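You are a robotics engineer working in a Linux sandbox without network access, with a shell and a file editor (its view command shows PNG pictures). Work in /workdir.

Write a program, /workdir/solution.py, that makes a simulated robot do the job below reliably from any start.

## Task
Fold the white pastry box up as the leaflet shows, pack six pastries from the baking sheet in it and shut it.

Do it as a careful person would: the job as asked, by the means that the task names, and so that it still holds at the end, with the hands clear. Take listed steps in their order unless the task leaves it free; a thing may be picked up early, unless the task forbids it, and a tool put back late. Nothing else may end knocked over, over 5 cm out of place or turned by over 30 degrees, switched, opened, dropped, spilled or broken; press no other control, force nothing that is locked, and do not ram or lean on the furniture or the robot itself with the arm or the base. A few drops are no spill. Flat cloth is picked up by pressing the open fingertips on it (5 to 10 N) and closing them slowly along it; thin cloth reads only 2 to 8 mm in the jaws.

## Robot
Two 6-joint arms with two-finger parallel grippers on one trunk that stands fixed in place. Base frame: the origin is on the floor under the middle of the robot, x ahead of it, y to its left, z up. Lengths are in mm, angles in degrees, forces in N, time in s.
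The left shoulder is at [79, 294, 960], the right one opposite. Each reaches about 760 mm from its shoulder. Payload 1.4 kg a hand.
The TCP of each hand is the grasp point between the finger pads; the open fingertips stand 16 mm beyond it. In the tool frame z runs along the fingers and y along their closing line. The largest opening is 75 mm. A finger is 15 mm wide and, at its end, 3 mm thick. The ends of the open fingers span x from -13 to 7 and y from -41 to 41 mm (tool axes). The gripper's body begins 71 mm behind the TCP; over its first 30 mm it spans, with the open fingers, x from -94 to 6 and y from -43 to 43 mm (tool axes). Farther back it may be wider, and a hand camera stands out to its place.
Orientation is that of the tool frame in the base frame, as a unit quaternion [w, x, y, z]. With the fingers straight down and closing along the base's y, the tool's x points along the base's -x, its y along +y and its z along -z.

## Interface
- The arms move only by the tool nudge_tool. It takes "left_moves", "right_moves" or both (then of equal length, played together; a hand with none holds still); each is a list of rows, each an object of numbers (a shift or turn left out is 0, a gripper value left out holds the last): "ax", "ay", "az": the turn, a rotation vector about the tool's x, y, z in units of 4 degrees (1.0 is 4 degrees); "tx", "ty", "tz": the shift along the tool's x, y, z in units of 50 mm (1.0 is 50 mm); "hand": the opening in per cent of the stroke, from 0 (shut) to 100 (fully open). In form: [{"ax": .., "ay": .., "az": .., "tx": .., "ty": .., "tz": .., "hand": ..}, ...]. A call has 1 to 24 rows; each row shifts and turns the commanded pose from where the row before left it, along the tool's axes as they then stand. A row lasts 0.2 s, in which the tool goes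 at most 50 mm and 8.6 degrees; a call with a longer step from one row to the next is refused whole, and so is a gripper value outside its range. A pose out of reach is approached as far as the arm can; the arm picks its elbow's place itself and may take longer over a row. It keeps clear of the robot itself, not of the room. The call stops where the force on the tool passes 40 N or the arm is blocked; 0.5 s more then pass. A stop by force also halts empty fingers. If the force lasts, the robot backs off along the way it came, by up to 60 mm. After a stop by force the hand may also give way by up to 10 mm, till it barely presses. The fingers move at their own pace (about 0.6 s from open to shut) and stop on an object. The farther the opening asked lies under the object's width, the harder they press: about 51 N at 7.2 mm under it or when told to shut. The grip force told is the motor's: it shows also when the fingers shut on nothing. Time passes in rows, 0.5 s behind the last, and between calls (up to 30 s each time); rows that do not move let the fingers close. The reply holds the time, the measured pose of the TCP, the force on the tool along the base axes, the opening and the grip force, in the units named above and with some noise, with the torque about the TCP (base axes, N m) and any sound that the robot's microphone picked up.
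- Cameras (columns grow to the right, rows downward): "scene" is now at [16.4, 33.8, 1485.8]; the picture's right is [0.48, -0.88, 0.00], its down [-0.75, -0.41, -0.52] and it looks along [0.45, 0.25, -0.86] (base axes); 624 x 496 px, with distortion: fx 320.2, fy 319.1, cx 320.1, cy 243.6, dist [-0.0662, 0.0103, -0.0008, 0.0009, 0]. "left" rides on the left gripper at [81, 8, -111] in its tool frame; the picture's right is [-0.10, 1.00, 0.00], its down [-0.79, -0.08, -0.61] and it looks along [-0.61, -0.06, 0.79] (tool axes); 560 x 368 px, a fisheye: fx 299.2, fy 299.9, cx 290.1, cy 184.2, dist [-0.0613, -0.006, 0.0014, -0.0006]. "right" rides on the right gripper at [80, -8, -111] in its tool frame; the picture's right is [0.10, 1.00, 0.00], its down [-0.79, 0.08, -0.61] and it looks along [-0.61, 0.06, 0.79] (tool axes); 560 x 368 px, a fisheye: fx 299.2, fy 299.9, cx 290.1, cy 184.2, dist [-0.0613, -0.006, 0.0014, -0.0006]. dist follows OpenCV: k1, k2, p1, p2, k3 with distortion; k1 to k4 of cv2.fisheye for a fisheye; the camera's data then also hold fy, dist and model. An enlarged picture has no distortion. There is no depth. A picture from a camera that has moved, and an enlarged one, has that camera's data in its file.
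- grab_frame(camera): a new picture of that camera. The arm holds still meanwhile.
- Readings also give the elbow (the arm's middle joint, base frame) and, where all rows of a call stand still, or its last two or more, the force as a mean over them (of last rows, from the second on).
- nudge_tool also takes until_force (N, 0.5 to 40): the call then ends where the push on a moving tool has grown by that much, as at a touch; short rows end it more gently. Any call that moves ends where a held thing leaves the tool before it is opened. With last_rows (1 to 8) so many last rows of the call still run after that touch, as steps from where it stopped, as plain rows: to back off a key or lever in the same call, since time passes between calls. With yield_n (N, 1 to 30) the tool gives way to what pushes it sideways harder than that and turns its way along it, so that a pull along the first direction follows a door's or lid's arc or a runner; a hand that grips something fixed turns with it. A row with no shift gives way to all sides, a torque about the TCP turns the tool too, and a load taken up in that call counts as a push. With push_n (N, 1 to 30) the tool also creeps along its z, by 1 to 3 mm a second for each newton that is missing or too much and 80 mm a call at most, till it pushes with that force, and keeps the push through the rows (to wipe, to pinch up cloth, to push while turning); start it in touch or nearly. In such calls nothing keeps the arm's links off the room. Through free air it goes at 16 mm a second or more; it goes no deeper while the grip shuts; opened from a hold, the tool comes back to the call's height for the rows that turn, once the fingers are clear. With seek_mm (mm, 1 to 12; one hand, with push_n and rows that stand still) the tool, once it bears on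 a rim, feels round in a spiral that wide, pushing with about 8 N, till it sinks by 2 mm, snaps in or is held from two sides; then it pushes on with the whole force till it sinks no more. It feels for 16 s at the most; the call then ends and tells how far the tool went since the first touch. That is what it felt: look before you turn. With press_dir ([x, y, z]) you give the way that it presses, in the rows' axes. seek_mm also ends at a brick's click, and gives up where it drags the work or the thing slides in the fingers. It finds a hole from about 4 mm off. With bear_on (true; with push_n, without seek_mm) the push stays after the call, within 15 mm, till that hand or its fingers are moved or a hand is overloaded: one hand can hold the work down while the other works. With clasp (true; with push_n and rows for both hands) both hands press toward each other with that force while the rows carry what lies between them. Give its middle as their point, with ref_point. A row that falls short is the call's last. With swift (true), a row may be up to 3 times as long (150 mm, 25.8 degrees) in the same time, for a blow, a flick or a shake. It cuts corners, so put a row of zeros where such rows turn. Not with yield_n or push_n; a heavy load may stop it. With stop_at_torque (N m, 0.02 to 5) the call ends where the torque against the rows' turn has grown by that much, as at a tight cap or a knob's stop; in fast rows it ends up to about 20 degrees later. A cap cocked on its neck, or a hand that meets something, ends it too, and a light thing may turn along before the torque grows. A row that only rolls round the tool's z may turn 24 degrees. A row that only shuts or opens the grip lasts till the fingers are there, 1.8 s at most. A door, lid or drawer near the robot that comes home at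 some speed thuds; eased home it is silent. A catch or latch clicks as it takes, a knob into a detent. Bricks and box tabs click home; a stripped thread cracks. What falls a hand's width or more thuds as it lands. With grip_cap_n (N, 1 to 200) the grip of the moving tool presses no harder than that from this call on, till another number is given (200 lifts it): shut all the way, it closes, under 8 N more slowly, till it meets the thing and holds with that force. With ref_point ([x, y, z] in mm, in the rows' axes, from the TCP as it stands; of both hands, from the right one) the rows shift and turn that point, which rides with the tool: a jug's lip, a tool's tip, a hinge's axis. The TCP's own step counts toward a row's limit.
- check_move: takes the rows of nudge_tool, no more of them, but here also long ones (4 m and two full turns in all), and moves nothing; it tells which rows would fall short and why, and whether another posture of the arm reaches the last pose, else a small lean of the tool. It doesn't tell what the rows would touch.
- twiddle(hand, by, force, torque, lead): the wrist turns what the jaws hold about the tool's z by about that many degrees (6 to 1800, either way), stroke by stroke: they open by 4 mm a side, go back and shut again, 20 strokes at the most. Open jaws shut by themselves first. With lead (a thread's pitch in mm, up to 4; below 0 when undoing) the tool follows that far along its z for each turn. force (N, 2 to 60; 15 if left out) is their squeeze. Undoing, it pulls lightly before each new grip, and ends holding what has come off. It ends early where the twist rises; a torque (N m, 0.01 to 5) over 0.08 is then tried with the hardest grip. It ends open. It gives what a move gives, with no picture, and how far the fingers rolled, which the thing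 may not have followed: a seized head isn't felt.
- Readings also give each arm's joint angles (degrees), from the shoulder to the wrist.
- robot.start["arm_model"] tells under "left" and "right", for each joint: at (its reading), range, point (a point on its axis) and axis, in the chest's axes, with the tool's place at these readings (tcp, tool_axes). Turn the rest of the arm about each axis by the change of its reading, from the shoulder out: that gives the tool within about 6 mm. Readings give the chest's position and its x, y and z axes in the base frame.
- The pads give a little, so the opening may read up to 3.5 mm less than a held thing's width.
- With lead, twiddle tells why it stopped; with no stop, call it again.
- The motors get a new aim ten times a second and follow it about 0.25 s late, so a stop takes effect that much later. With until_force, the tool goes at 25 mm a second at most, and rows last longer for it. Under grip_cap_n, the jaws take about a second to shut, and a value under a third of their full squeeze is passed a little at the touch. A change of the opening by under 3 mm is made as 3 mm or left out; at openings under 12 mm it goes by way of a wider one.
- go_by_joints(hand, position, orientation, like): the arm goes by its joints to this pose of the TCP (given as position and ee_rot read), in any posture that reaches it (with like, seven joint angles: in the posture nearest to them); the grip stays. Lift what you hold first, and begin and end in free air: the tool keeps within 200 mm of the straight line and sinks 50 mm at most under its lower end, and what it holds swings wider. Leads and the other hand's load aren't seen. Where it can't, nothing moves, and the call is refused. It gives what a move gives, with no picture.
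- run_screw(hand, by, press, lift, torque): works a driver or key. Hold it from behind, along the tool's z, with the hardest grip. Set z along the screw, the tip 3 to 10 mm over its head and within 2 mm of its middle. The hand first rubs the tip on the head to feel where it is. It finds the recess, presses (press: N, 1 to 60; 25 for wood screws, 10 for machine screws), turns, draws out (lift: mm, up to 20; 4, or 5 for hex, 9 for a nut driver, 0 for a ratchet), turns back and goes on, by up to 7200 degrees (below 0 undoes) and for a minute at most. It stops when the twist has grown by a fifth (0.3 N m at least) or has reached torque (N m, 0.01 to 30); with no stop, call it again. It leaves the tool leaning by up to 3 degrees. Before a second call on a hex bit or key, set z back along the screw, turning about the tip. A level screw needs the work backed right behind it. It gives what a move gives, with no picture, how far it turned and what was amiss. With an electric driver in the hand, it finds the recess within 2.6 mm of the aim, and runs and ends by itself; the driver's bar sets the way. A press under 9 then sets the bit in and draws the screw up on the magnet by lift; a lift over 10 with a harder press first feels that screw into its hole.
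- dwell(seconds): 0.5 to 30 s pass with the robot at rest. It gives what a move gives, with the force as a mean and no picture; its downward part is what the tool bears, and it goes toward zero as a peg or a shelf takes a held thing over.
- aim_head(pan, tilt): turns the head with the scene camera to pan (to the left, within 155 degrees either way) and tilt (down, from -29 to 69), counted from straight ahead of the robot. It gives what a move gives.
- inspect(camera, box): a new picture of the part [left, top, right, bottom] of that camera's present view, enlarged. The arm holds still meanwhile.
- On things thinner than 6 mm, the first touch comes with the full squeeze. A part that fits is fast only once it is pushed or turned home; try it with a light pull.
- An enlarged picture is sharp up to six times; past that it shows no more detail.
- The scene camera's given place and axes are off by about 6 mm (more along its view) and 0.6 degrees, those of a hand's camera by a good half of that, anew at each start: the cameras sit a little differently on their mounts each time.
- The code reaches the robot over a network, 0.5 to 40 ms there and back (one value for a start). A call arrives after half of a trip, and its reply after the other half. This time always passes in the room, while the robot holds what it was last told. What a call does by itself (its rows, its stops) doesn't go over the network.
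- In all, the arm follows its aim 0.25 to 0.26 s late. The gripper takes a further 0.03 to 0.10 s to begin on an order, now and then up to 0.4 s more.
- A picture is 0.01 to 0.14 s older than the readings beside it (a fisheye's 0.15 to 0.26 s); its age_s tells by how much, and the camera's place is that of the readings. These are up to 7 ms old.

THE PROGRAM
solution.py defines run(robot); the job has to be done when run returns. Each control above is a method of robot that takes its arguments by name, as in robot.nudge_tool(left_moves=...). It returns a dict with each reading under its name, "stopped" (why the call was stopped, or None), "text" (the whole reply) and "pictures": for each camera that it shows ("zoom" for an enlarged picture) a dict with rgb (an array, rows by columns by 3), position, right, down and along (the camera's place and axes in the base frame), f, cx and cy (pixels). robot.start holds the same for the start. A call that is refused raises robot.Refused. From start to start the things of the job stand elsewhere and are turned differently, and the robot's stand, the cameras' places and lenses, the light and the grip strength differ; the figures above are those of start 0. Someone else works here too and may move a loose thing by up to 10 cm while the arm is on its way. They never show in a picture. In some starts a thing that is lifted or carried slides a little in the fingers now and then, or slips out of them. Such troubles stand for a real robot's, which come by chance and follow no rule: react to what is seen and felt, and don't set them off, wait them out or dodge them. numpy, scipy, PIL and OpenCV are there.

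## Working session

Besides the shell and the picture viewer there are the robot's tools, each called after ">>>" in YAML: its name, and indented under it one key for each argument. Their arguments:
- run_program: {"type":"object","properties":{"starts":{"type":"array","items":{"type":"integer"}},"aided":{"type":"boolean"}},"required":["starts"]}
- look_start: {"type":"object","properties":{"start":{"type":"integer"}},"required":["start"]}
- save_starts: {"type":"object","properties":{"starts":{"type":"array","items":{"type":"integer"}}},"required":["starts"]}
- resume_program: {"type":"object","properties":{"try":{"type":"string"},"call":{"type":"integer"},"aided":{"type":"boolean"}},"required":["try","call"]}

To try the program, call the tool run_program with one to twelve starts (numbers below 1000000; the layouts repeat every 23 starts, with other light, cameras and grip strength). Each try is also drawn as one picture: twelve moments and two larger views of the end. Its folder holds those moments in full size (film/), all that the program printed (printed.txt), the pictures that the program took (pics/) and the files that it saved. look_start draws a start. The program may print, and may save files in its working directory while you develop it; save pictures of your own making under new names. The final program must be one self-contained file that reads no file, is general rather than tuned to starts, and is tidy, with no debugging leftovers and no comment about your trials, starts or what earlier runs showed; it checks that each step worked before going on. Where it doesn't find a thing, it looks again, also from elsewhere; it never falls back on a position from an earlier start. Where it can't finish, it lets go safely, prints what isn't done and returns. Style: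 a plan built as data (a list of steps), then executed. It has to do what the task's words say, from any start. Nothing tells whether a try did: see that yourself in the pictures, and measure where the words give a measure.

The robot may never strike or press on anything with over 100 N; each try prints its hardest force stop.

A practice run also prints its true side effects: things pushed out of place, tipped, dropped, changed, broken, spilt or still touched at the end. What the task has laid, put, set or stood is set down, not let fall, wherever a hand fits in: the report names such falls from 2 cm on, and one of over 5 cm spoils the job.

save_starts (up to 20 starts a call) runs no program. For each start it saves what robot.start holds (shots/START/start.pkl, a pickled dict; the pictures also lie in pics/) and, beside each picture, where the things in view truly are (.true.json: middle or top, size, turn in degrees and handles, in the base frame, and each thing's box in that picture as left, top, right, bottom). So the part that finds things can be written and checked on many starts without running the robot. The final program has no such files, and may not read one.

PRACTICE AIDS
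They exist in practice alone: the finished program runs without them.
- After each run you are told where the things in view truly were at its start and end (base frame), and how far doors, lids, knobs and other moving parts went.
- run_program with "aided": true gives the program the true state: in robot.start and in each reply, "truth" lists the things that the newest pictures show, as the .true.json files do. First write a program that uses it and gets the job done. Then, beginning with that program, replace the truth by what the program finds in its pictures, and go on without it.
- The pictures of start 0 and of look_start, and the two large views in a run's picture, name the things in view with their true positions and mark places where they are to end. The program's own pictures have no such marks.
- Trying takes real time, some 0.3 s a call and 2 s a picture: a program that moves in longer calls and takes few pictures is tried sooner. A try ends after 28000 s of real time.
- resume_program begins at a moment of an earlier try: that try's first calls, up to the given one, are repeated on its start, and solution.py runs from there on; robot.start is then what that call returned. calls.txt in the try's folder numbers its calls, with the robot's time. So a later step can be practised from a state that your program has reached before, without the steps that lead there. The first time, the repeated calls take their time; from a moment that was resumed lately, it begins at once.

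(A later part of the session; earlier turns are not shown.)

```bash
cd /workdir; ls; ls src dev; wc -l src/*.py dev/*.py; cat src/a_base.py src/b_arm.py
```

```text
dev
pics
runs
shots
solution.py
src
start0
survey.py
dev:
calfit.pkl
devlib.py
e1.py
e2.py
e3.py
f1.py
f10.py
f11.py
f12.py
f13.py
f14.py
f2.py
f3.py
f4.py
f5.py
f6.py
f7.py
f8.py
f9.py
fake.py
lg
lib0.py
mk
mont.py
off.py
v1.py
v10.py
v11.py
v12.py
v13.py
v2.py
v3.py
v4.py
v5.py
v6.py
v7.py
v8.py
v9.py
vis0.py
x1.py
x2.py
x3.py
x4.py
x5.py
x6.py
x7.py
xc.py
xr.py

src:
a_base.py
b_arm.py
c_box.py
d_see.py
e_fold.py
    61 src/a_base.py
   368 src/b_arm.py
   176 src/c_box.py
   169 src/d_see.py
   430 src/e_fold.py
    81 dev/devlib.py
    17 dev/e1.py
    35 dev/e2.py
    28 dev/e3.py
    31 dev/f1.py
    19 dev/f10.py
    13 dev/f11.py
    15 dev/f12.py
    23 dev/f13.py
     5 dev/f14.py
     9 dev/f2.py
    20 dev/f3.py
    21 dev/f4.py
    22 dev/f5.py
    15 dev/f6.py
    16 dev/f7.py
    18 dev/f8.py
    18 dev/f9.py
    70 dev/fake.py
    91 dev/lib0.py
    16 dev/mont.py
     7 dev/off.py
    17 dev/v1.py
    15 dev/v10.py
     4 dev/v11.py
    13 dev/v12.py
     7 dev/v13.py
    14 dev/v2.py
    14 dev/v3.py
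    16 dev/v4.py
    34 dev/v5.py
    21 dev/v6.py
    21 dev/v7.py
    21 dev/v8.py
    21 dev/v9.py
    83 dev/vis0.py
    48 dev/x1.py
     2 dev/x2.py
    14 dev/x3.py
    15 dev/x4.py
    14 dev/x5.py
     8 dev/x6.py
    10 dev/x7.py
    36 dev/xc.py
     9 dev/xr.py
  2251 total
"""Fold the white pastry box up, pack six pastries in it and shut it.

Lengths are in mm, angles in degrees, forces in N. The box frame has u toward the box's right side,
v toward its lid and w up from the table, with the origin under the middle of its base.
"""
from contextlib import suppress
from dataclasses import dataclass, field, replace

import cv2
import numpy as np
from scipy.optimize import least_squares
from scipy.spatial import cKDTree
from scipy.spatial.transform import Rotation

X, Y, Z = np.eye(3)


class Failed(Exception):
    """A step cannot be done or did not work."""


class Stopped(Failed):
    """The robot ended a move early."""


def vec(*values):
    return np.array(values, float)


def unit(a):
    return a / np.linalg.norm(a, axis=-1, keepdims=True)


def turn(rotvec):
    return cv2.Rodrigues(np.radians(np.asarray(rotvec, float)))[0]


def turn_of(matrix):
    return np.degrees(Rotation.from_matrix(matrix).as_rotvec())


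def wrap(angle):
    return (angle + 180) % 360 - 180


def cross(a, b):
    a, b = np.asarray(a), np.asarray(b)
    return a[..., [1, 2, 0]] * b[..., [2, 0, 1]] - a[..., [2, 0, 1]] * b[..., [1, 2, 0]]


def frame(along, closing):
    """Tool axes with the fingers along one direction, closing as near to the other as can be."""
    z = unit(along)
    x = unit(cross(closing, z))
    return np.column_stack([x, cross(z, x), z])


def downward(heading=0.0, pitch=0.0, lean=0.0):
    """Tool axes: fingers down, closing across the heading, pointing ahead by pitch and to the left by lean."""
    return turn(Z * heading) @ turn(X * lean) @ turn(-Y * pitch) @ np.diag([-1.0, 1.0, -1.0])


# ---------------------------------------------------------------- arms

JOINTS = [0, 1, 3, 4, 5, 6]
STIFFNESS = np.radians([80, 80, 80, 10, 10, 10])     # N m per degree
DEAD_BAND = vec(0.2, 0.45, 0.5, 0.42, 0.3, 0.32)     # what friction keeps a joint short of its aim
FLEX = 0.08 / STIFFNESS                              # give that the motors' readings do not show
TORQUE_NOISE = vec(0.7, 1, 1, 0.1, 0.1, 0.1)
AMPLE = 12.0                                         # a margin to the joints' ends past which more is no better
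ELBOW_STRAIGHT = 14.0
STROKE = 75.0
TIP = vec(0, 0, 16)
TABLE = 740.0
MOUNT_FRONT, MOUNT_TOP = 150.0, 895.0                # the plate that carries the arms
FINGER = np.array([(x, y, z) for z, wide, thick in ((16, 5, 2.5), (2, 16, 4), (-12, 28, 6), (-35, 56, 16), (-58, 85, 25))
                   for x in np.linspace(-wide, 6, 2 + wide // 30) for y in (0, thick)], float)
BULK = np.array([(x, y, z) for x in (-94, -60, -27, 6) for y in (-45, -15, 15, 45) for z in (-68, -100, -135)]
                + [(x, y, z) for x in (70, 106) for y in (-25, 0, 25) for z in (-102, -138)] + [(20, 0, -150), (45, 0, -140)]
                + [(-44 + 45 * np.cos(a), 45 * np.sin(a), z) for a in np.arange(8) * np.pi / 4 for z in range(-165, -290, -30)])


@dataclass
class Aim:
    """The tool's point `at` lies on `point`; there it pushes on the world with `force` and twists it with `torque`."""
    point: np.ndarray
    axes: np.ndarray
    gap: float = None
    at: np.ndarray = field(default_factory=TIP.copy)
    force: np.ndarray = field(default_factory=lambda: np.zeros(3))
    torque: np.ndarray = field(default_factory=lambda: np.zeros(3))

    def about(self, at):
        """The same pose, told by another point of the tool."""
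        return replace(self, point=self.point + self.axes @ (at - self.at), at=at)

    def shifted(self, shift, **changes):
        return replace(self, point=self.point + shift, **changes)

    def turned(self, origin, rotvec, **changes):
        step = turn(rotvec)
        return replace(self, point=origin + step @ (self.point - origin), axes=step @ self.axes, **changes)

    def tcp(self):
        return self.point - self.axes @ self.at

    def hull(self):
        """Points on the outside of the gripper, its camera and its wrist."""
        finger = FINGER + Y * (self.gap or 0) / 2
        return np.vstack([finger, finger * vec(1, -1, 1), BULK]) @ self.axes.T + self.tcp()

    def room(self):
        """How far the gripper, but for its fingers' ends, stays from the table and from the robot's plate."""
        points = self.hull()
        points = points[(points - self.tcp()) @ self.axes[:, 2] < -30]
        return points[:, 2].min() - TABLE, np.maximum(points[:, 0] - MOUNT_FRONT, points[:, 2] - MOUNT_TOP).min() - 8

    def clearance(self, points, spare=0.0):
        """About how far the points are from the hand; the last `spare` mm of the fingers do not count."""
        x, y, z = ((points - self.tcp()) @ self.axes).T
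        y, half = np.abs(y), (self.gap or 0) / 2
        wide, thick = np.interp(-z, [-16, 12, 58], [5, 28, 88]), np.interp(-z, [-16, 12, 55], [2.5, 6, 25])
        parts = [(x - 6, (-wide - x) * 0.7, half - y, y - half - thick, z - 16 + spare, -71 - z),
                 (x - 8, -94 - x, y - 45, z + 66, -140 - z),
                 (x - 106, 70 - x, y - 25, z + 102, -140 - z),
                 (x - 70, -x, y - 12, z + 130, -160 - z),
                 (np.hypot(x + 44, y) - 45, z + 135, -290 - z)]
        return min(np.max(part, axis=0).min() for part in parts)

    def toward(self, other, share):
        def mix(a, b):
            return a + (b - a) * share
        axes = turn(turn_of(other.axes @ self.axes.T) * share) @ self.axes
        return Aim(mix(self.point, other.point), axes, mix(self.gap, other.gap), mix(self.at, other.at),
                   mix(self.force, other.force), mix(self.torque, other.torque))


class Arm:
    """Kinematics of one arm, its measured errors, and what it was last told."""

    def __init__(self, start, name):
        model = start["arm_model"][name]
        chest, origin = np.array(start["chest axes"]).T, np.array(start["chest position"])
        self.name = name
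        self.side = 1 if name == "left" else -1
        self.home = np.array(model["at"], float)[JOINTS]
        self.range = np.array(model["range"], float)[JOINTS]
        self.range[2, 0] = ELBOW_STRAIGHT
        self.points = np.array(model["point"])[JOINTS] @ chest.T + origin
        self.spins = unit(np.array(model["axis"])[JOINTS] @ chest.T)
        self.home_tcp = chest @ np.array(model["tcp"]) + origin
        self.home_axes = Rotation.from_matrix(chest @ np.array(model["tool_axes"]).T).as_matrix()
        self.offset = np.zeros(6)
        self.mount = np.zeros(6)
        self.read(start)
        self.adopt()
        camera, (tcp, axes) = start["pictures"][name], self.chain(self.q)[:2]
        frame = Rotation.from_matrix(np.column_stack([camera["right"], camera["down"], camera["along"]])).as_matrix()
        self.camera = axes.T @ (camera["position"] - tcp), axes.T @ frame

    def chain(self, q):
        """TCP, tool axes, and each joint's place and axis."""
        axes, shift, points, spins = np.eye(3), np.zeros(3), [], []
        for point, spin, angle in zip(self.points, self.spins, q - self.home):
            points.append(axes @ point + shift)
            spins.append(axes @ spin)
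            step = turn(spin * angle)
            shift = shift + axes @ (point - step @ point)
            axes = axes @ step
        return axes @ self.home_tcp + shift, axes @ self.home_axes, np.array(points), np.array(spins)

    def solve(self, tcp, axes, q, margin=0.0):
        """Joint angles near q that give the pose with that margin to the joints' ends, or None."""
        low, high = self.range[:, 0] + margin, self.range[:, 1] - margin
        for _ in range(40):
            place, frame, points, spins = self.chain(q)
            error = np.r_[tcp - place, 200 * np.radians(turn_of(axes @ frame.T))]
            if np.linalg.norm(error) < 0.03:
                return q
            jacobian = np.vstack([cross(spins, place - points).T, 200 * spins.T])
            step = np.degrees(np.linalg.solve(jacobian.T @ jacobian + 30 * np.eye(6), jacobian.T @ error))
            after = np.clip(q + step * min(1.0, 20 / np.abs(step).max()), low, high)
            if np.abs(after - q).max() < 1e-4:
                break
            q = after
        return None

    def levers(self, q, at):
        """Joint torques (N m) for each newton at the tool's point `at`."""
        tcp, axes, points, spins = self.chain(q)
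        return cross(spins, tcp + axes @ at - points) / 1000

    def sag(self, q):
        tcp, axes, points, spins = self.chain(q)
        masses = [(1, 1.47, (points[1] + points[2]) / 2), (2, 0.98, (points[2] + points[3]) / 2),
                  (3, 0.47, points[4]), (4, 0.4, points[5]), (5, 0.7, tcp + axes @ vec(-26, 0, -93))]
        torque = np.zeros(6)
        for last, mass, centre in masses:
            torque[:last + 1] -= 9.81e-3 * mass * cross(spins, centre - points)[:last + 1, 2]
        return FLEX * torque

    def note(self, tcp, axes, near):
        exact = self.solve(tcp, axes, near, -5)
        self.q = near if exact is None else exact

    def read(self, reply):
        w, x, y, z = reply[self.name + "_ee_rot"]
        self.note(np.array(reply[self.name + "_position"], float), Rotation.from_quat([x, y, z, w]).as_matrix(),
                  np.array(reply[self.name + "_joint angles"], float)[JOINTS])
        self.gap = float(reply[self.name + "_finger_gap"])

    def adopt(self):
        """Take the pose as read for the commanded one."""
        self.told = self.due = self.wanted = self.q.copy()
        self.slack = np.zeros(6)
        self.aim = Aim(*self.pose(), self.gap)

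    def load(self):
        """Joint torques with which the arm presses on something."""
        return STIFFNESS * (self.told - self.slack - self.q)

    def true_angles(self):
        return self.q + self.offset + self.sag(self.q) - FLEX * self.load()

    def pose(self, at=TIP):
        """Where the tool's point `at` truly is, and the tool's axes."""
        tcp, axes = self.chain(self.true_angles())[:2]
        return tcp + axes @ at, axes

    def push(self, at=None):
        """The force that the tool puts on the world, reckoned from how far the joints trail."""
        levers = self.levers(self.q, self.aim.at if at is None else at)
        return np.linalg.lstsq(levers / TORQUE_NOISE[:, None], self.load() / TORQUE_NOISE, rcond=None)[0]

    def middle(self, point):
        """A posture in the middle of the joints' ranges that faces the point."""
        def bearing(place):
            return np.degrees(np.arctan2(*(place - self.points[0])[1::-1]))
        wrist = self.chain(np.r_[self.home[:4], 90, 0])[0]
        return vec(self.home[0] + self.spins[0, 2] * wrap(bearing(point) - bearing(wrist)), 35, 95, 40, 90, 0)

    def angles_for(self, aim, near=None, margin=4.0):
        """The readings at which the tool is truly at the aim, and the torques for its force; None out of reach."""
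        q = self.solve(aim.tcp(), aim.axes, self.middle(aim.point) if near is None else near + self.offset, -4)
        if q is None:
            return None
        torque = self.levers(q, aim.at) @ aim.force + self.chain(q)[3] @ aim.torque
        q = q - self.offset - self.sag(q) + FLEX * torque
        for angles in (q, q + torque / STIFFNESS):
            if np.any(angles < self.range[:, 0] + margin) or np.any(angles > self.range[:, 1] - margin):
                return None
        return q, torque

    def row(self, gap):
        """The next row toward the joint angles that are due."""
        tcp, axes = self.chain(self.told)[:2]
        for share in 0.8 ** np.arange(20):
            told = self.due if share == 1 else self.told + share * (self.due - self.told)
            new_tcp, new_axes = self.chain(told)[:2]
            shift, angle = axes.T @ (new_tcp - tcp), turn_of(axes.T @ new_axes)
            if np.linalg.norm(shift) < 49 and np.linalg.norm(angle) < 8.4:
                break
        self.told = told
        row = dict(zip(("tx", "ty", "tz", "ax", "ay", "az"), map(float, np.r_[shift / 50, angle / 4])))
        row["hand"] = float(np.clip(100 * gap / STROKE, 0, 100))
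        return row

    def steps_to(self, aim, pace):
        """Number of rows from the last aim to this one."""
        shift = np.linalg.norm(aim.tcp() - self.aim.tcp()) + 2.5 * np.linalg.norm(aim.force - self.aim.force)
        angle = np.linalg.norm(turn_of(aim.axes @ self.aim.axes.T)) + 0.9 * np.linalg.norm(aim.force - self.aim.force)
        return int(np.ceil(max(shift / pace, angle / min(7.0, 0.5 * pace), 1)))

    def rows_to(self, aim, count):
        """Rows to the aim, with what friction and the wanted force take added to the command."""
        start = self.aim
        if abs(start.at[1] - aim.at[1]) > abs(start.gap - aim.gap) / 2 + 1 or np.any(start.at[::2] != aim.at[::2]):
            start = start.about(aim.at)
        rows = []
        for share in np.arange(1, count + 1) / count:
            between = start.toward(aim, share)
            found = self.angles_for(between, self.wanted, 0.8)
            if found is None:
                raise Failed(f"the {self.name} hand cannot reach {between.point.round()}")
            rows.append(self.row_for(*found, between.gap))
        self.aim = aim
        return rows

    def row_for(self, q, torque, gap):
        self.slack = np.clip(self.slack + 4 * (q - self.wanted), -DEAD_BAND, DEAD_BAND)
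        self.wanted = q
        self.due = q + torque / STIFFNESS + self.slack
        return self.row(gap)

    def swing_to(self, aim):
        """Aims on the way that the joints take to this one, kept as high as the lower end."""
        found = self.angles_for(aim)
        if found is None:
            raise Failed(f"the {self.name} hand cannot reach {aim.point.round()}")
        start, end = self.wanted + self.offset + self.sag(self.wanted), found[0] + self.offset + self.sag(found[0])
        count = int(np.ceil(np.abs(end - start).max() / 12))
        aims = []
        for share in np.arange(1, count) / max(count, 1):
            tcp, axes = self.chain(start + (end - start) * share)[:2]
            between = Aim(tcp + axes @ TIP, axes)
            low = min(self.aim.about(TIP).point[2], aim.about(TIP).point[2]) - between.point[2]
            aims.append(between.shifted(Z * low) if low > 0 and self.angles_for(between.shifted(Z * low)) else between)
        return [replace(between, gap=aim.gap) for between in aims] + [aim]

    def margin(self, aims):
        """How far the joints stay from their ends on the way through the aims; below 0 where one is out of reach."""
        least, near = 90.0, None
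        for aim in aims:
            found = self.angles_for(aim, near, 0.0) if min(aim.room()) > 7 else None
            if found is None:
                return -1.0
            near = found[0]
            told = near + found[1] / STIFFNESS
            if Aim(*self.chain(told)[:2], aim.gap, np.zeros(3)).room()[1] < 7:
                return -1.0
            low, high = np.minimum(near, told) - self.range[:, 0], self.range[:, 1] - np.maximum(near, told)
            least = min(least, *low, *high, low[2] ** 2 / 100)      # the last goes with what the arm can still stretch
        return least

    def best(self, options, aims_of, others=(), things=None):
        """The first option whose aims leave ample room to the joints' ends and to the other hand's aims, else the roomiest."""
        tree = cKDTree(np.vstack([aim.hull() for aim in others])) if others else None
        chosen, most = None, 2.0
        for option in options:
            aims = aims_of(option)
            score = min(AMPLE, (min(tree.query(aim.hull())[0].min() for aim in aims) - 22) / 2) if others else AMPLE
            if things is not None and score > most:
                score = min(score, 1.5 * min(aim.clearance(things) for aim in aims))
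            score = min(score, self.margin(aims)) if score > most else score
            if score > most:
                chosen, most = option, score
            if most >= AMPLE:
                break
        if chosen is None:
            raise Failed(f"the {self.name} hand cannot reach {aims_of(options[0])[0].point.round()}")
        return chosen

    def over(self, aim, height):
        """The aim raised toward that height as far as the arm reaches, without its force."""
        free = replace(aim, force=np.zeros(3), torque=np.zeros(3))
        lifts = (free.shifted(Z * lift) for lift in np.arange(height - aim.point[2], 0, -8))
        return next((lifted for lifted in lifts if self.angles_for(lifted, None, 5)), free)

    def miss(self):
        return self.pose(self.aim.at)[0] - self.aim.point


class Body:
    """Both arms and the cameras."""

    def __init__(self, robot):
        self.robot = robot
        self.left, self.right = Arm(robot.start, "left"), Arm(robot.start, "right")
        self.arms = (self.left, self.right)
        self.reply = robot.start

    def other(self, arm):
        return self.right if arm is self.left else self.left

    def take(self, reply):
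        self.reply = reply
        for arm in self.arms:
            arm.read(reply)

    def play(self, rows, **options):
        for first in range(0, max(map(len, rows.values())), 24):
            moves = {arm.name + "_moves": part[first:first + 24] for arm, part in rows.items()}
            self.take(self.robot.nudge_tool(**moves, **options))
            if "ound" in self.reply["text"] or "heard" in self.reply["text"]: log("SOUND", [l for l in self.reply["text"].split("\n") if "ound" in l or "heard" in l])
            if "short by" in self.reply["text"]: log("SHORT", [l for l in self.reply["text"].split("\n") if "short by" in l])
            if self.reply["stopped"]:
                for arm in rows:
                    arm.adopt()
                raise Stopped(f"a move was {self.reply['stopped']}")

    def move(self, paths, pace=35.0, rest=0, **options):
        """Lead each arm through its list of aims; the lists' items are reached together."""
        saved = {arm: dict(vars(arm)) for arm in paths}
        rows = {arm: [] for arm in paths}
        try:
            for index in range(max(map(len, paths.values()))):
                aims = {arm: path[min(index, len(path) - 1)] for arm, path in paths.items()}
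                aims = {arm: aim if aim.gap is not None else replace(aim, gap=arm.aim.gap) for arm, aim in aims.items()}
                count = max(arm.steps_to(aim, pace) for arm, aim in aims.items())
                for arm, aim in aims.items():
                    rows[arm] += arm.rows_to(aim, count)
        except Failed:
            for arm, state in saved.items():
                vars(arm).update(state)
            raise
        while any(arm.told is not arm.due for arm in paths):
            for arm in paths:
                rows[arm].append(arm.row(arm.aim.gap))
        self.play({arm: part + [{"hand": part[-1]["hand"]}] * rest for arm, part in rows.items()}, **options)

    def go(self, arm, *aims, **options):
        self.move({arm: list(aims)}, **options)

    def insist(self, arm, aim, **options):
        """Go to the aim although what is between the fingers gives way."""
        for _ in range(3):
            with suppress(Stopped):
                return self.go(arm, aim, **options)
            log("  insist", self.reply["stopped"])
        log("  gave up")

    def guide(self, arm, aim, drift, ways, rounds=2, pace=12):
        """Go to the aim and make up what the tool misses it by along those ways; returns the new allowance."""
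        for _ in range(rounds):
            self.insist(arm, aim.shifted(drift), pace=pace)
            miss = ways @ (arm.pose(aim.at)[0] - aim.point)
            drift = drift - 0.8 * miss @ ways
            log('      miss', miss, 'drift', ways @ drift)
            if np.linalg.norm(miss) < 3:
                break
        return drift

    def travel(self, goals, rest=0):
        """Swing each arm through free air to its aim."""
        for arm in goals:
            if np.abs(arm.told - arm.q).max() > 2:
                log("ASTRAY", arm.name, arm.told - arm.q)
                arm.adopt()
        self.move({arm: arm.swing_to(aim) for arm, aim in goals.items()}, pace=45, rest=rest)
```

```bash
cd /workdir; cat src/c_box.py src/d_see.py
```

```text
# ---------------------------------------------------------------- the blank

CARD = 2.8


@dataclass
class Panel:
    parent: str
    hinge: np.ndarray       # a point of the crease in the flat blank
    outward: np.ndarray     # from the crease into this panel
    outline: np.ndarray


def blank_panels():
    def mirrored(points):
        return [(-u, v) for u, v in points[::-1]]

    def add(name, parent, hinge, outward, outline):
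        panels[name] = Panel(parent, vec(*hinge, CARD / 2), vec(*outward, 0), np.array(outline, float))

    def middle(name, parent, hinge, way, half):
        add(name, parent, (0, hinge), (0, way), half + mirrored(half))

    def pair(name, parent, hinge, outward, outline):
        add("right " + name, parent.format("right"), hinge, outward, outline)
        add("left " + name, parent.format("left"), (-hinge[0], hinge[1]), (-outward[0], outward[1]), mirrored(outline))

    panels = {}
    middle("base", None, 0, 0, [(101.5, -76.7), (101.5, 76.7)])
    pair("side", "base", (101.5, 0), (1, 0), [(101.5, -73.3), (144.6, -73.3), (144.6, 73.3), (101.5, 73.3)])
    pair("front ear", "{} side", (124, -73.3), (0, -1),
         [(105.3, -73.3), (105.3, -128.5), (133.5, -128.5), (143, -109), (143, -73.3)])
    pair("back ear", "{} side", (124, 73.3), (0, 1), [(105.3, 73.3), (143, 73.3), (143, 104), (133, 123.6), (105.3, 123.6)])
    middle("front wall", "base", -76.7, -1, [(103, -119.7), (103, -76.7)])
    middle("wall top", "front wall", -119.7, -1, [(99.2, -126.6), (99.2, -119.7)])
    middle("inner wall", "wall top", -126.6, -1,
           [(38, -166.8), (40, -169.7), (71, -169.7), (73, -166.8), (96.3, -166.8), (99, -126.6)])
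    middle("back wall", "base", 76.7, 1, [(101.7, 76.7), (101.7, 119.9)])
    middle("lid", "back wall", 119.9, 1, [(97.4, 119.9), (97.4, 263)])
    pair("lid wing", "lid", (97.3, 191), (1, 0),
         [(97.3, 126.3), (104, 129), (112, 135.5), (120, 144), (126.5, 153.5), (132.5, 164.5), (132.5, 243), (97.3, 256)])
    middle("lid flap", "lid", 263, 1, [(93, 263), (81, 298)])
    return panels


PANELS = blank_panels()
SLOTS = [np.array([(u - 18.5, -72.3), (u - 18.5, -67.4), (u + 18.5, -67.4), (u + 18.5, -72.3)]) for u in (-56.4, 56.4)]


def edge_samples(outline, step):
    """Points along a polygon's sides, with their normals to the right of the way round."""
    points, normals = [], []
    for a, b in zip(outline, np.roll(outline, -1, axis=0)):
        length = np.linalg.norm(b - a)
        count = max(1, int(length / step)) if length >= 6 else 0
        for share in (np.arange(count) + 0.5) / max(count, 1):
            points.append(a + (b - a) * (1.5 + share * (length - 3)) / length)
            normals.append(vec(b[1] - a[1], a[0] - b[0]) / length)
    return np.reshape(points, (-1, 2)), np.reshape(normals, (-1, 2))


def within(outline, points):
    """Which of the points lie inside the polygon."""
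    inside = np.zeros(points.shape[:-1], bool)
    x, y = points[..., 0], points[..., 1]
    for (ax, ay), (bx, by) in zip(outline, np.roll(outline, -1, axis=0)):
        if ay != by:
            inside ^= ((ay > y) != (by > y)) & (x < ax + (y - ay) * (bx - ax) / (by - ay))
    return inside


def cut_edges(name, step=5.0):
    """Samples of a panel's cut edges (not its creases), with outward normals, in the flat blank."""
    points, normals = edge_samples(PANELS[name].outline, step)
    free = ~np.any([within(panel.outline, points + normals) for panel in PANELS.values()], axis=0)
    parts = [(points[free], normals[free])] + [edge_samples(slot, step) for slot in SLOTS if name == "base"]
    return tuple(np.vstack(column) for column in zip(*parts))


CUTS = {name: cut_edges(name) for name in PANELS}


def face_points(name, step=7.0):
    outline = PANELS[name].outline
    grid = np.stack(np.meshgrid(*map(np.arange, outline.min(0) + 1, outline.max(0), (step, step))), -1).reshape(-1, 2)
    points = np.vstack([grid[within(outline, grid)], edge_samples(outline, step)[0]])
    return np.column_stack([points, np.full(len(points), CARD / 2)])


FACES = {name: face_points(name) for name in PANELS}


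@dataclass
class Crease:
    """A crease in the base frame; a panel at 0 degrees lies `out` from it and at 90 degrees `up`."""
    origin: np.ndarray
    out: np.ndarray
    up: np.ndarray

    @property
    def axis(self):
        return cross(self.out, self.up)

    def way(self, angle):
        return np.cos(np.radians(angle)) * self.out + np.sin(np.radians(angle)) * self.up

    def point(self, angle, radius):
        return self.origin + radius * self.way(angle)

    def slid(self, along):
        return replace(self, origin=self.origin + along * self.axis)


@dataclass
class Box:
    """Where the box lies and how far each crease is folded."""
    x: float
    y: float
    yaw: float
    folds: dict = field(default_factory=dict)

    @property
    def axes(self):
        return turn(Z * self.yaw)

    def at(self, u, v=None, w=0.0):
        """A point of the box frame in the base frame."""
        local = u if v is None else vec(u, v, w)
        return local @ self.axes.T + vec(self.x, self.y, TABLE)

    def local(self, points):
        return (points - vec(self.x, self.y, TABLE)) @ self.axes

    def toward(self, other, share):
        return replace(self, x=self.x + (other.x - self.x) * share, y=self.y + (other.y - self.y) * share,
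                       yaw=self.yaw + wrap(other.yaw - self.yaw) * share)

    def folded(self, changes):
        return replace(self, folds={**self.folds, **changes})

    def placement(self, name):
        """The turn and shift that take a panel from the flat blank to its place in the base frame."""
        panel = PANELS[name]
        if panel.parent is None:
            return self.axes, vec(self.x, self.y, TABLE)
        axes, shift = self.placement(panel.parent)
        fold = turn(cross(panel.outward, Z) * self.fold(name))
        return axes @ fold, shift + axes @ (panel.hinge - fold @ panel.hinge)

    def crease(self, name):
        panel = PANELS[name]
        axes, shift = self.placement(panel.parent)
        return Crease(axes @ panel.hinge + shift, axes @ panel.outward, axes @ Z)

    def fold(self, name):
        return self.folds.get(name, 0.0)

    def on(self, name, points):
        """Points of a panel, given in the flat blank, in the base frame."""
        axes, shift = self.placement(name)
        return np.asarray(points, float) @ axes.T + shift

    def cloud(self, *left_out):
        """Points all over the panels that stand off the table."""
        points = np.vstack([self.on(name, FACES[name]) for name in PANELS if name not in left_out])
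        return points[points[:, 2] > TABLE + 12]


def lifted(points, height):
    return np.column_stack([points, np.full(len(points), height)])


FLAT_POINTS = lifted(np.vstack([points for points, _ in CUTS.values()]), CARD)
FLAT_NORMALS = lifted(np.vstack([normals for _, normals in CUTS.values()]), 0.0)


# ---------------------------------------------------------------- cameras

@dataclass
class View:
    """A picture with its camera's place and axes (columns: right, down, along)."""
    lens: dict
    place: np.ndarray
    axes: np.ndarray
    hidden: np.ndarray = None       # pixels where the robot itself may show

    @classmethod
    def of(cls, picture):
        axes = np.column_stack([picture["right"], picture["down"], picture["along"]])
        return cls(picture, np.array(picture["position"], float), Rotation.from_matrix(axes).as_matrix())

    @property
    def rgb(self):
        return self.lens["rgb"]

    def moved(self, change):
        return replace(self, place=self.place + change[:3], axes=turn(change[3:]) @ self.axes)

    def pixels(self, points):
        lens, local = self.lens, (np.asarray(points, float) - self.place) @ self.axes
        depth = np.maximum(local[..., 2], 1.0)
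        x, y = local[..., 0] / depth, local[..., 1] / depth
        if lens.get("model") == "fisheye":
            radius = np.maximum(np.hypot(local[..., 0], local[..., 1]), 1e-9)
            angle = np.minimum(np.arctan2(radius, local[..., 2]), 1.6)
            scale = angle * (1 + sum(k * angle ** (2 * i + 2) for i, k in enumerate(lens["dist"]))) / radius
            x, y = local[..., 0] * scale, local[..., 1] * scale
        elif lens.get("model") == "radial":
            k1, k2, p1, p2, k3 = lens["dist"]
            square = x * x + y * y
            gain = 1 + k1 * square + k2 * square ** 2 + k3 * square ** 3
            x, y = (x * gain + 2 * p1 * x * y + p2 * (square + 2 * x * x),
                    y * gain + 2 * p2 * x * y + p1 * (square + 2 * y * y))
        return np.stack([lens["f"] * x + lens["cx"], lens.get("fy", lens["f"]) * y + lens["cy"]], -1)


def sample(image, pixels, outside=None):
    columns, rows = np.ascontiguousarray(np.moveaxis(pixels, -1, 0), np.float32)
    if outside is None:
        return cv2.remap(image, columns, rows, cv2.INTER_LINEAR, borderMode=cv2.BORDER_REPLICATE)
    return cv2.remap(image, columns, rows, cv2.INTER_NEAREST, borderValue=outside)


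def hand_parts(gap):
    """Corners of convex pieces that enclose the gripper, in the tool frame."""
    finger = [(6, 0, 16), (-5, 0, 16), (6, 2.5, 16), (-5, 2.5, 16), (6, 0, -12), (6, 6, -12), (-28, 6, -12), (-28, 0, -12)]
    root = finger[4:] + [(6, 25, -55), (6, 0, -65), (-65, 25, -52), (-90, 25, -65), (-90, 0, -65), (6, 25, -65)]
    parts = [(np.array(part, float) + vec(0, gap / 2, 0)) * vec(1, side, 1) for side in (1, -1) for part in (finger, root)]
    return parts + [np.array([(x, y, z) for x in (-94, 8) for y in (-45, 45) for z in (-64, -100)], float)]


def filled(corners):
    first, second = np.triu_indices(len(corners), 1)
    return np.vstack([corners] + [corners[first] * t + corners[second] * (1 - t) for t in (0.25, 0.5, 0.75)])


def paint(view, parts, grow):
    mask = np.zeros(view.rgb.shape[:2], np.uint8)
    for corners in parts:
        pixels = np.clip(view.pixels(filled(corners)), -4000, 4000)
        cv2.fillConvexPoly(mask, cv2.convexHull(pixels.round().astype(np.int32)), 1)
    return cv2.dilate(mask, np.ones((2 * grow + 1, 2 * grow + 1), np.uint8))


def picture_normals(view, points, normals, tangents):
    """Pixels of edge points, and the edges' normals there."""
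    pixels = view.pixels(points)
    along = view.pixels(points + tangents) - pixels
    across = unit(np.stack([-along[:, 1], along[:, 0]], -1) + 1e-9)
    return pixels, across * np.sign(((view.pixels(points + normals) - pixels) * across).sum(1))[:, None]


def find_steps(image, hidden, pixels, across, reach):
    """How far along its normal each point's step from bright to dark lies, and whether there is one."""
    offsets = np.arange(-reach - 1, reach + 1.01, 0.5)
    line = pixels[:, None] + offsets[None, :, None] * across[:, None]
    beside = np.stack([-across[:, 1], across[:, 0]], -1)[:, None]
    profile = sum(sample(image, line + k * beside) for k in (-1.5, 0, 1.5)) / 3
    blocked = sample(hidden, line, 1)[:, 2:-2] > 0
    drop = profile[:, :-4] - profile[:, 4:]
    clear = (drop / (profile[:, :-4] + profile[:, 4:] + 20) > 0.06) & ~blocked
    offsets, index = offsets[2:-2], np.arange(len(pixels))
    best = np.clip(np.argmax(drop * clear * np.exp(-0.5 * (offsets / reach) ** 2), 1), 1, len(offsets) - 2)
    before, peak, after = drop[index, best - 1], drop[index, best], drop[index, best + 1]
    fraction = np.clip((before - after) / (2 * np.minimum(before - 2 * peak + after, -1e-6)), -1, 1)
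    return offsets[best] + 0.5 * fraction, clear[index, best] & ~blocked[:, len(offsets) // 2]


def fit_outline(view, place, spread, reaches):
    """Fit the flat blank's outline. place(values) gives the view and the box that the values stand for.

    Returns the values, their information matrix, and the numbers of matched and of found edge points.
    """
    image = cv2.GaussianBlur(view.rgb[..., 2].astype(np.float32), (0, 0), 0.6)
    values, prior = np.zeros(len(spread)), np.asarray(spread, float) ** -2

    def project(trial):
        seen, box = place(trial)
        return seen.pixels(box.at(FLAT_POINTS))

    for reach in reaches:
        seen, box = place(values)
        normals = FLAT_NORMALS @ box.axes.T
        pixels, across = picture_normals(seen, box.at(FLAT_POINTS), normals, cross(Z, normals))
        offsets, found = find_steps(image, view.hidden, pixels, across, reach)
        slopes = np.stack([((project(values + 0.01 * e) - pixels) * across).sum(1) / 0.01 for e in np.eye(len(values))], 1)
        slopes, offsets, change = slopes[found], offsets[found], np.zeros(len(values))
        for scale in reach / vec(2, 4, 6, 8):
            weights = (1 + ((offsets - slopes @ change) / max(scale, 0.4)) ** 2) ** -1.5 / max(scale, 0.7) ** 2 / 3
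            information = slopes.T @ (slopes * weights[:, None]) + np.diag(prior)
            change = np.linalg.solve(information, slopes.T @ (weights * offsets) - values * prior)
        values = values + change
    return values, information, int((np.abs(offsets - slopes @ change) < 1).sum()), int(found.sum())


def fit_view(view, box, spread, reaches=(28, 20, 14, 9, 5, 3, 2, 2)):
    """Where the camera must be for the flat blank to show as it does."""
    change, *rest = fit_outline(view, lambda values: (view.moved(values), box), spread, reaches)
    return (view.moved(change), *rest)


@dataclass
class HandShot:
    """A hand camera's picture with what is needed to place it once the arm's errors are known."""
    arm: Arm
    angles: np.ndarray
    read: View

    def view(self, offset, mount):
        tcp, axes = self.arm.chain(self.angles + offset)[:2]
        place, frame = self.arm.camera
        return replace(self.read, place=tcp + axes @ (place + mount[:3]), axes=axes @ turn(mount[3:]) @ frame)


def hand_shot(body, arm):
    view = View.of(body.robot.grab_frame(camera=arm.name)["pictures"][arm.name])
    axes = view.axes @ arm.camera[1].T
    tcp = view.place - axes @ arm.camera[0]
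    view.hidden = paint(view, [part @ axes.T + tcp for part in hand_parts(arm.gap)], 9)
    arm.note(tcp, axes, arm.q)
    return HandShot(arm, arm.true_angles() - arm.offset, view)


def fit_arms(arms, sightings, box, known):
    """Joint offsets and camera mounts from views of the blank that were fitted with the blank at `box`."""
    spread = np.r_[np.tile([1, 0.8, 0.8, 2, 1.5, 2, 3, 3, 3, 0.3, 0.3, 0.3], 2), 15, 15, 2]

    def split(values):
        errors = {arm: (values[12 * i:12 * i + 6], values[12 * i + 6:12 * i + 12]) for i, arm in enumerate(arms)}
        return errors, Box(*(vec(box.x, box.y, box.yaw) + values[24:]))

    def misfit(values):
        errors, true_box = split(values)
        parts = [values / spread]
        for shot, fitted, root in sightings:
            view = shot.view(*errors[shot.arm])
            shift = box.at(true_box.local(view.place)) - fitted.place
            parts.append(root @ np.r_[shift, turn_of(box.axes @ true_box.axes.T @ view.axes @ fitted.axes.T)])
        return np.concatenate(parts)

    result = least_squares(misfit, known, x_scale=spread, loss="soft_l1", f_scale=2.0, max_nfev=12)
    errors, true_box = split(result.x)
    return result.x, errors, true_box, np.sqrt(np.mean(np.r_[0, result.fun[len(spread):]] ** 2))
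```

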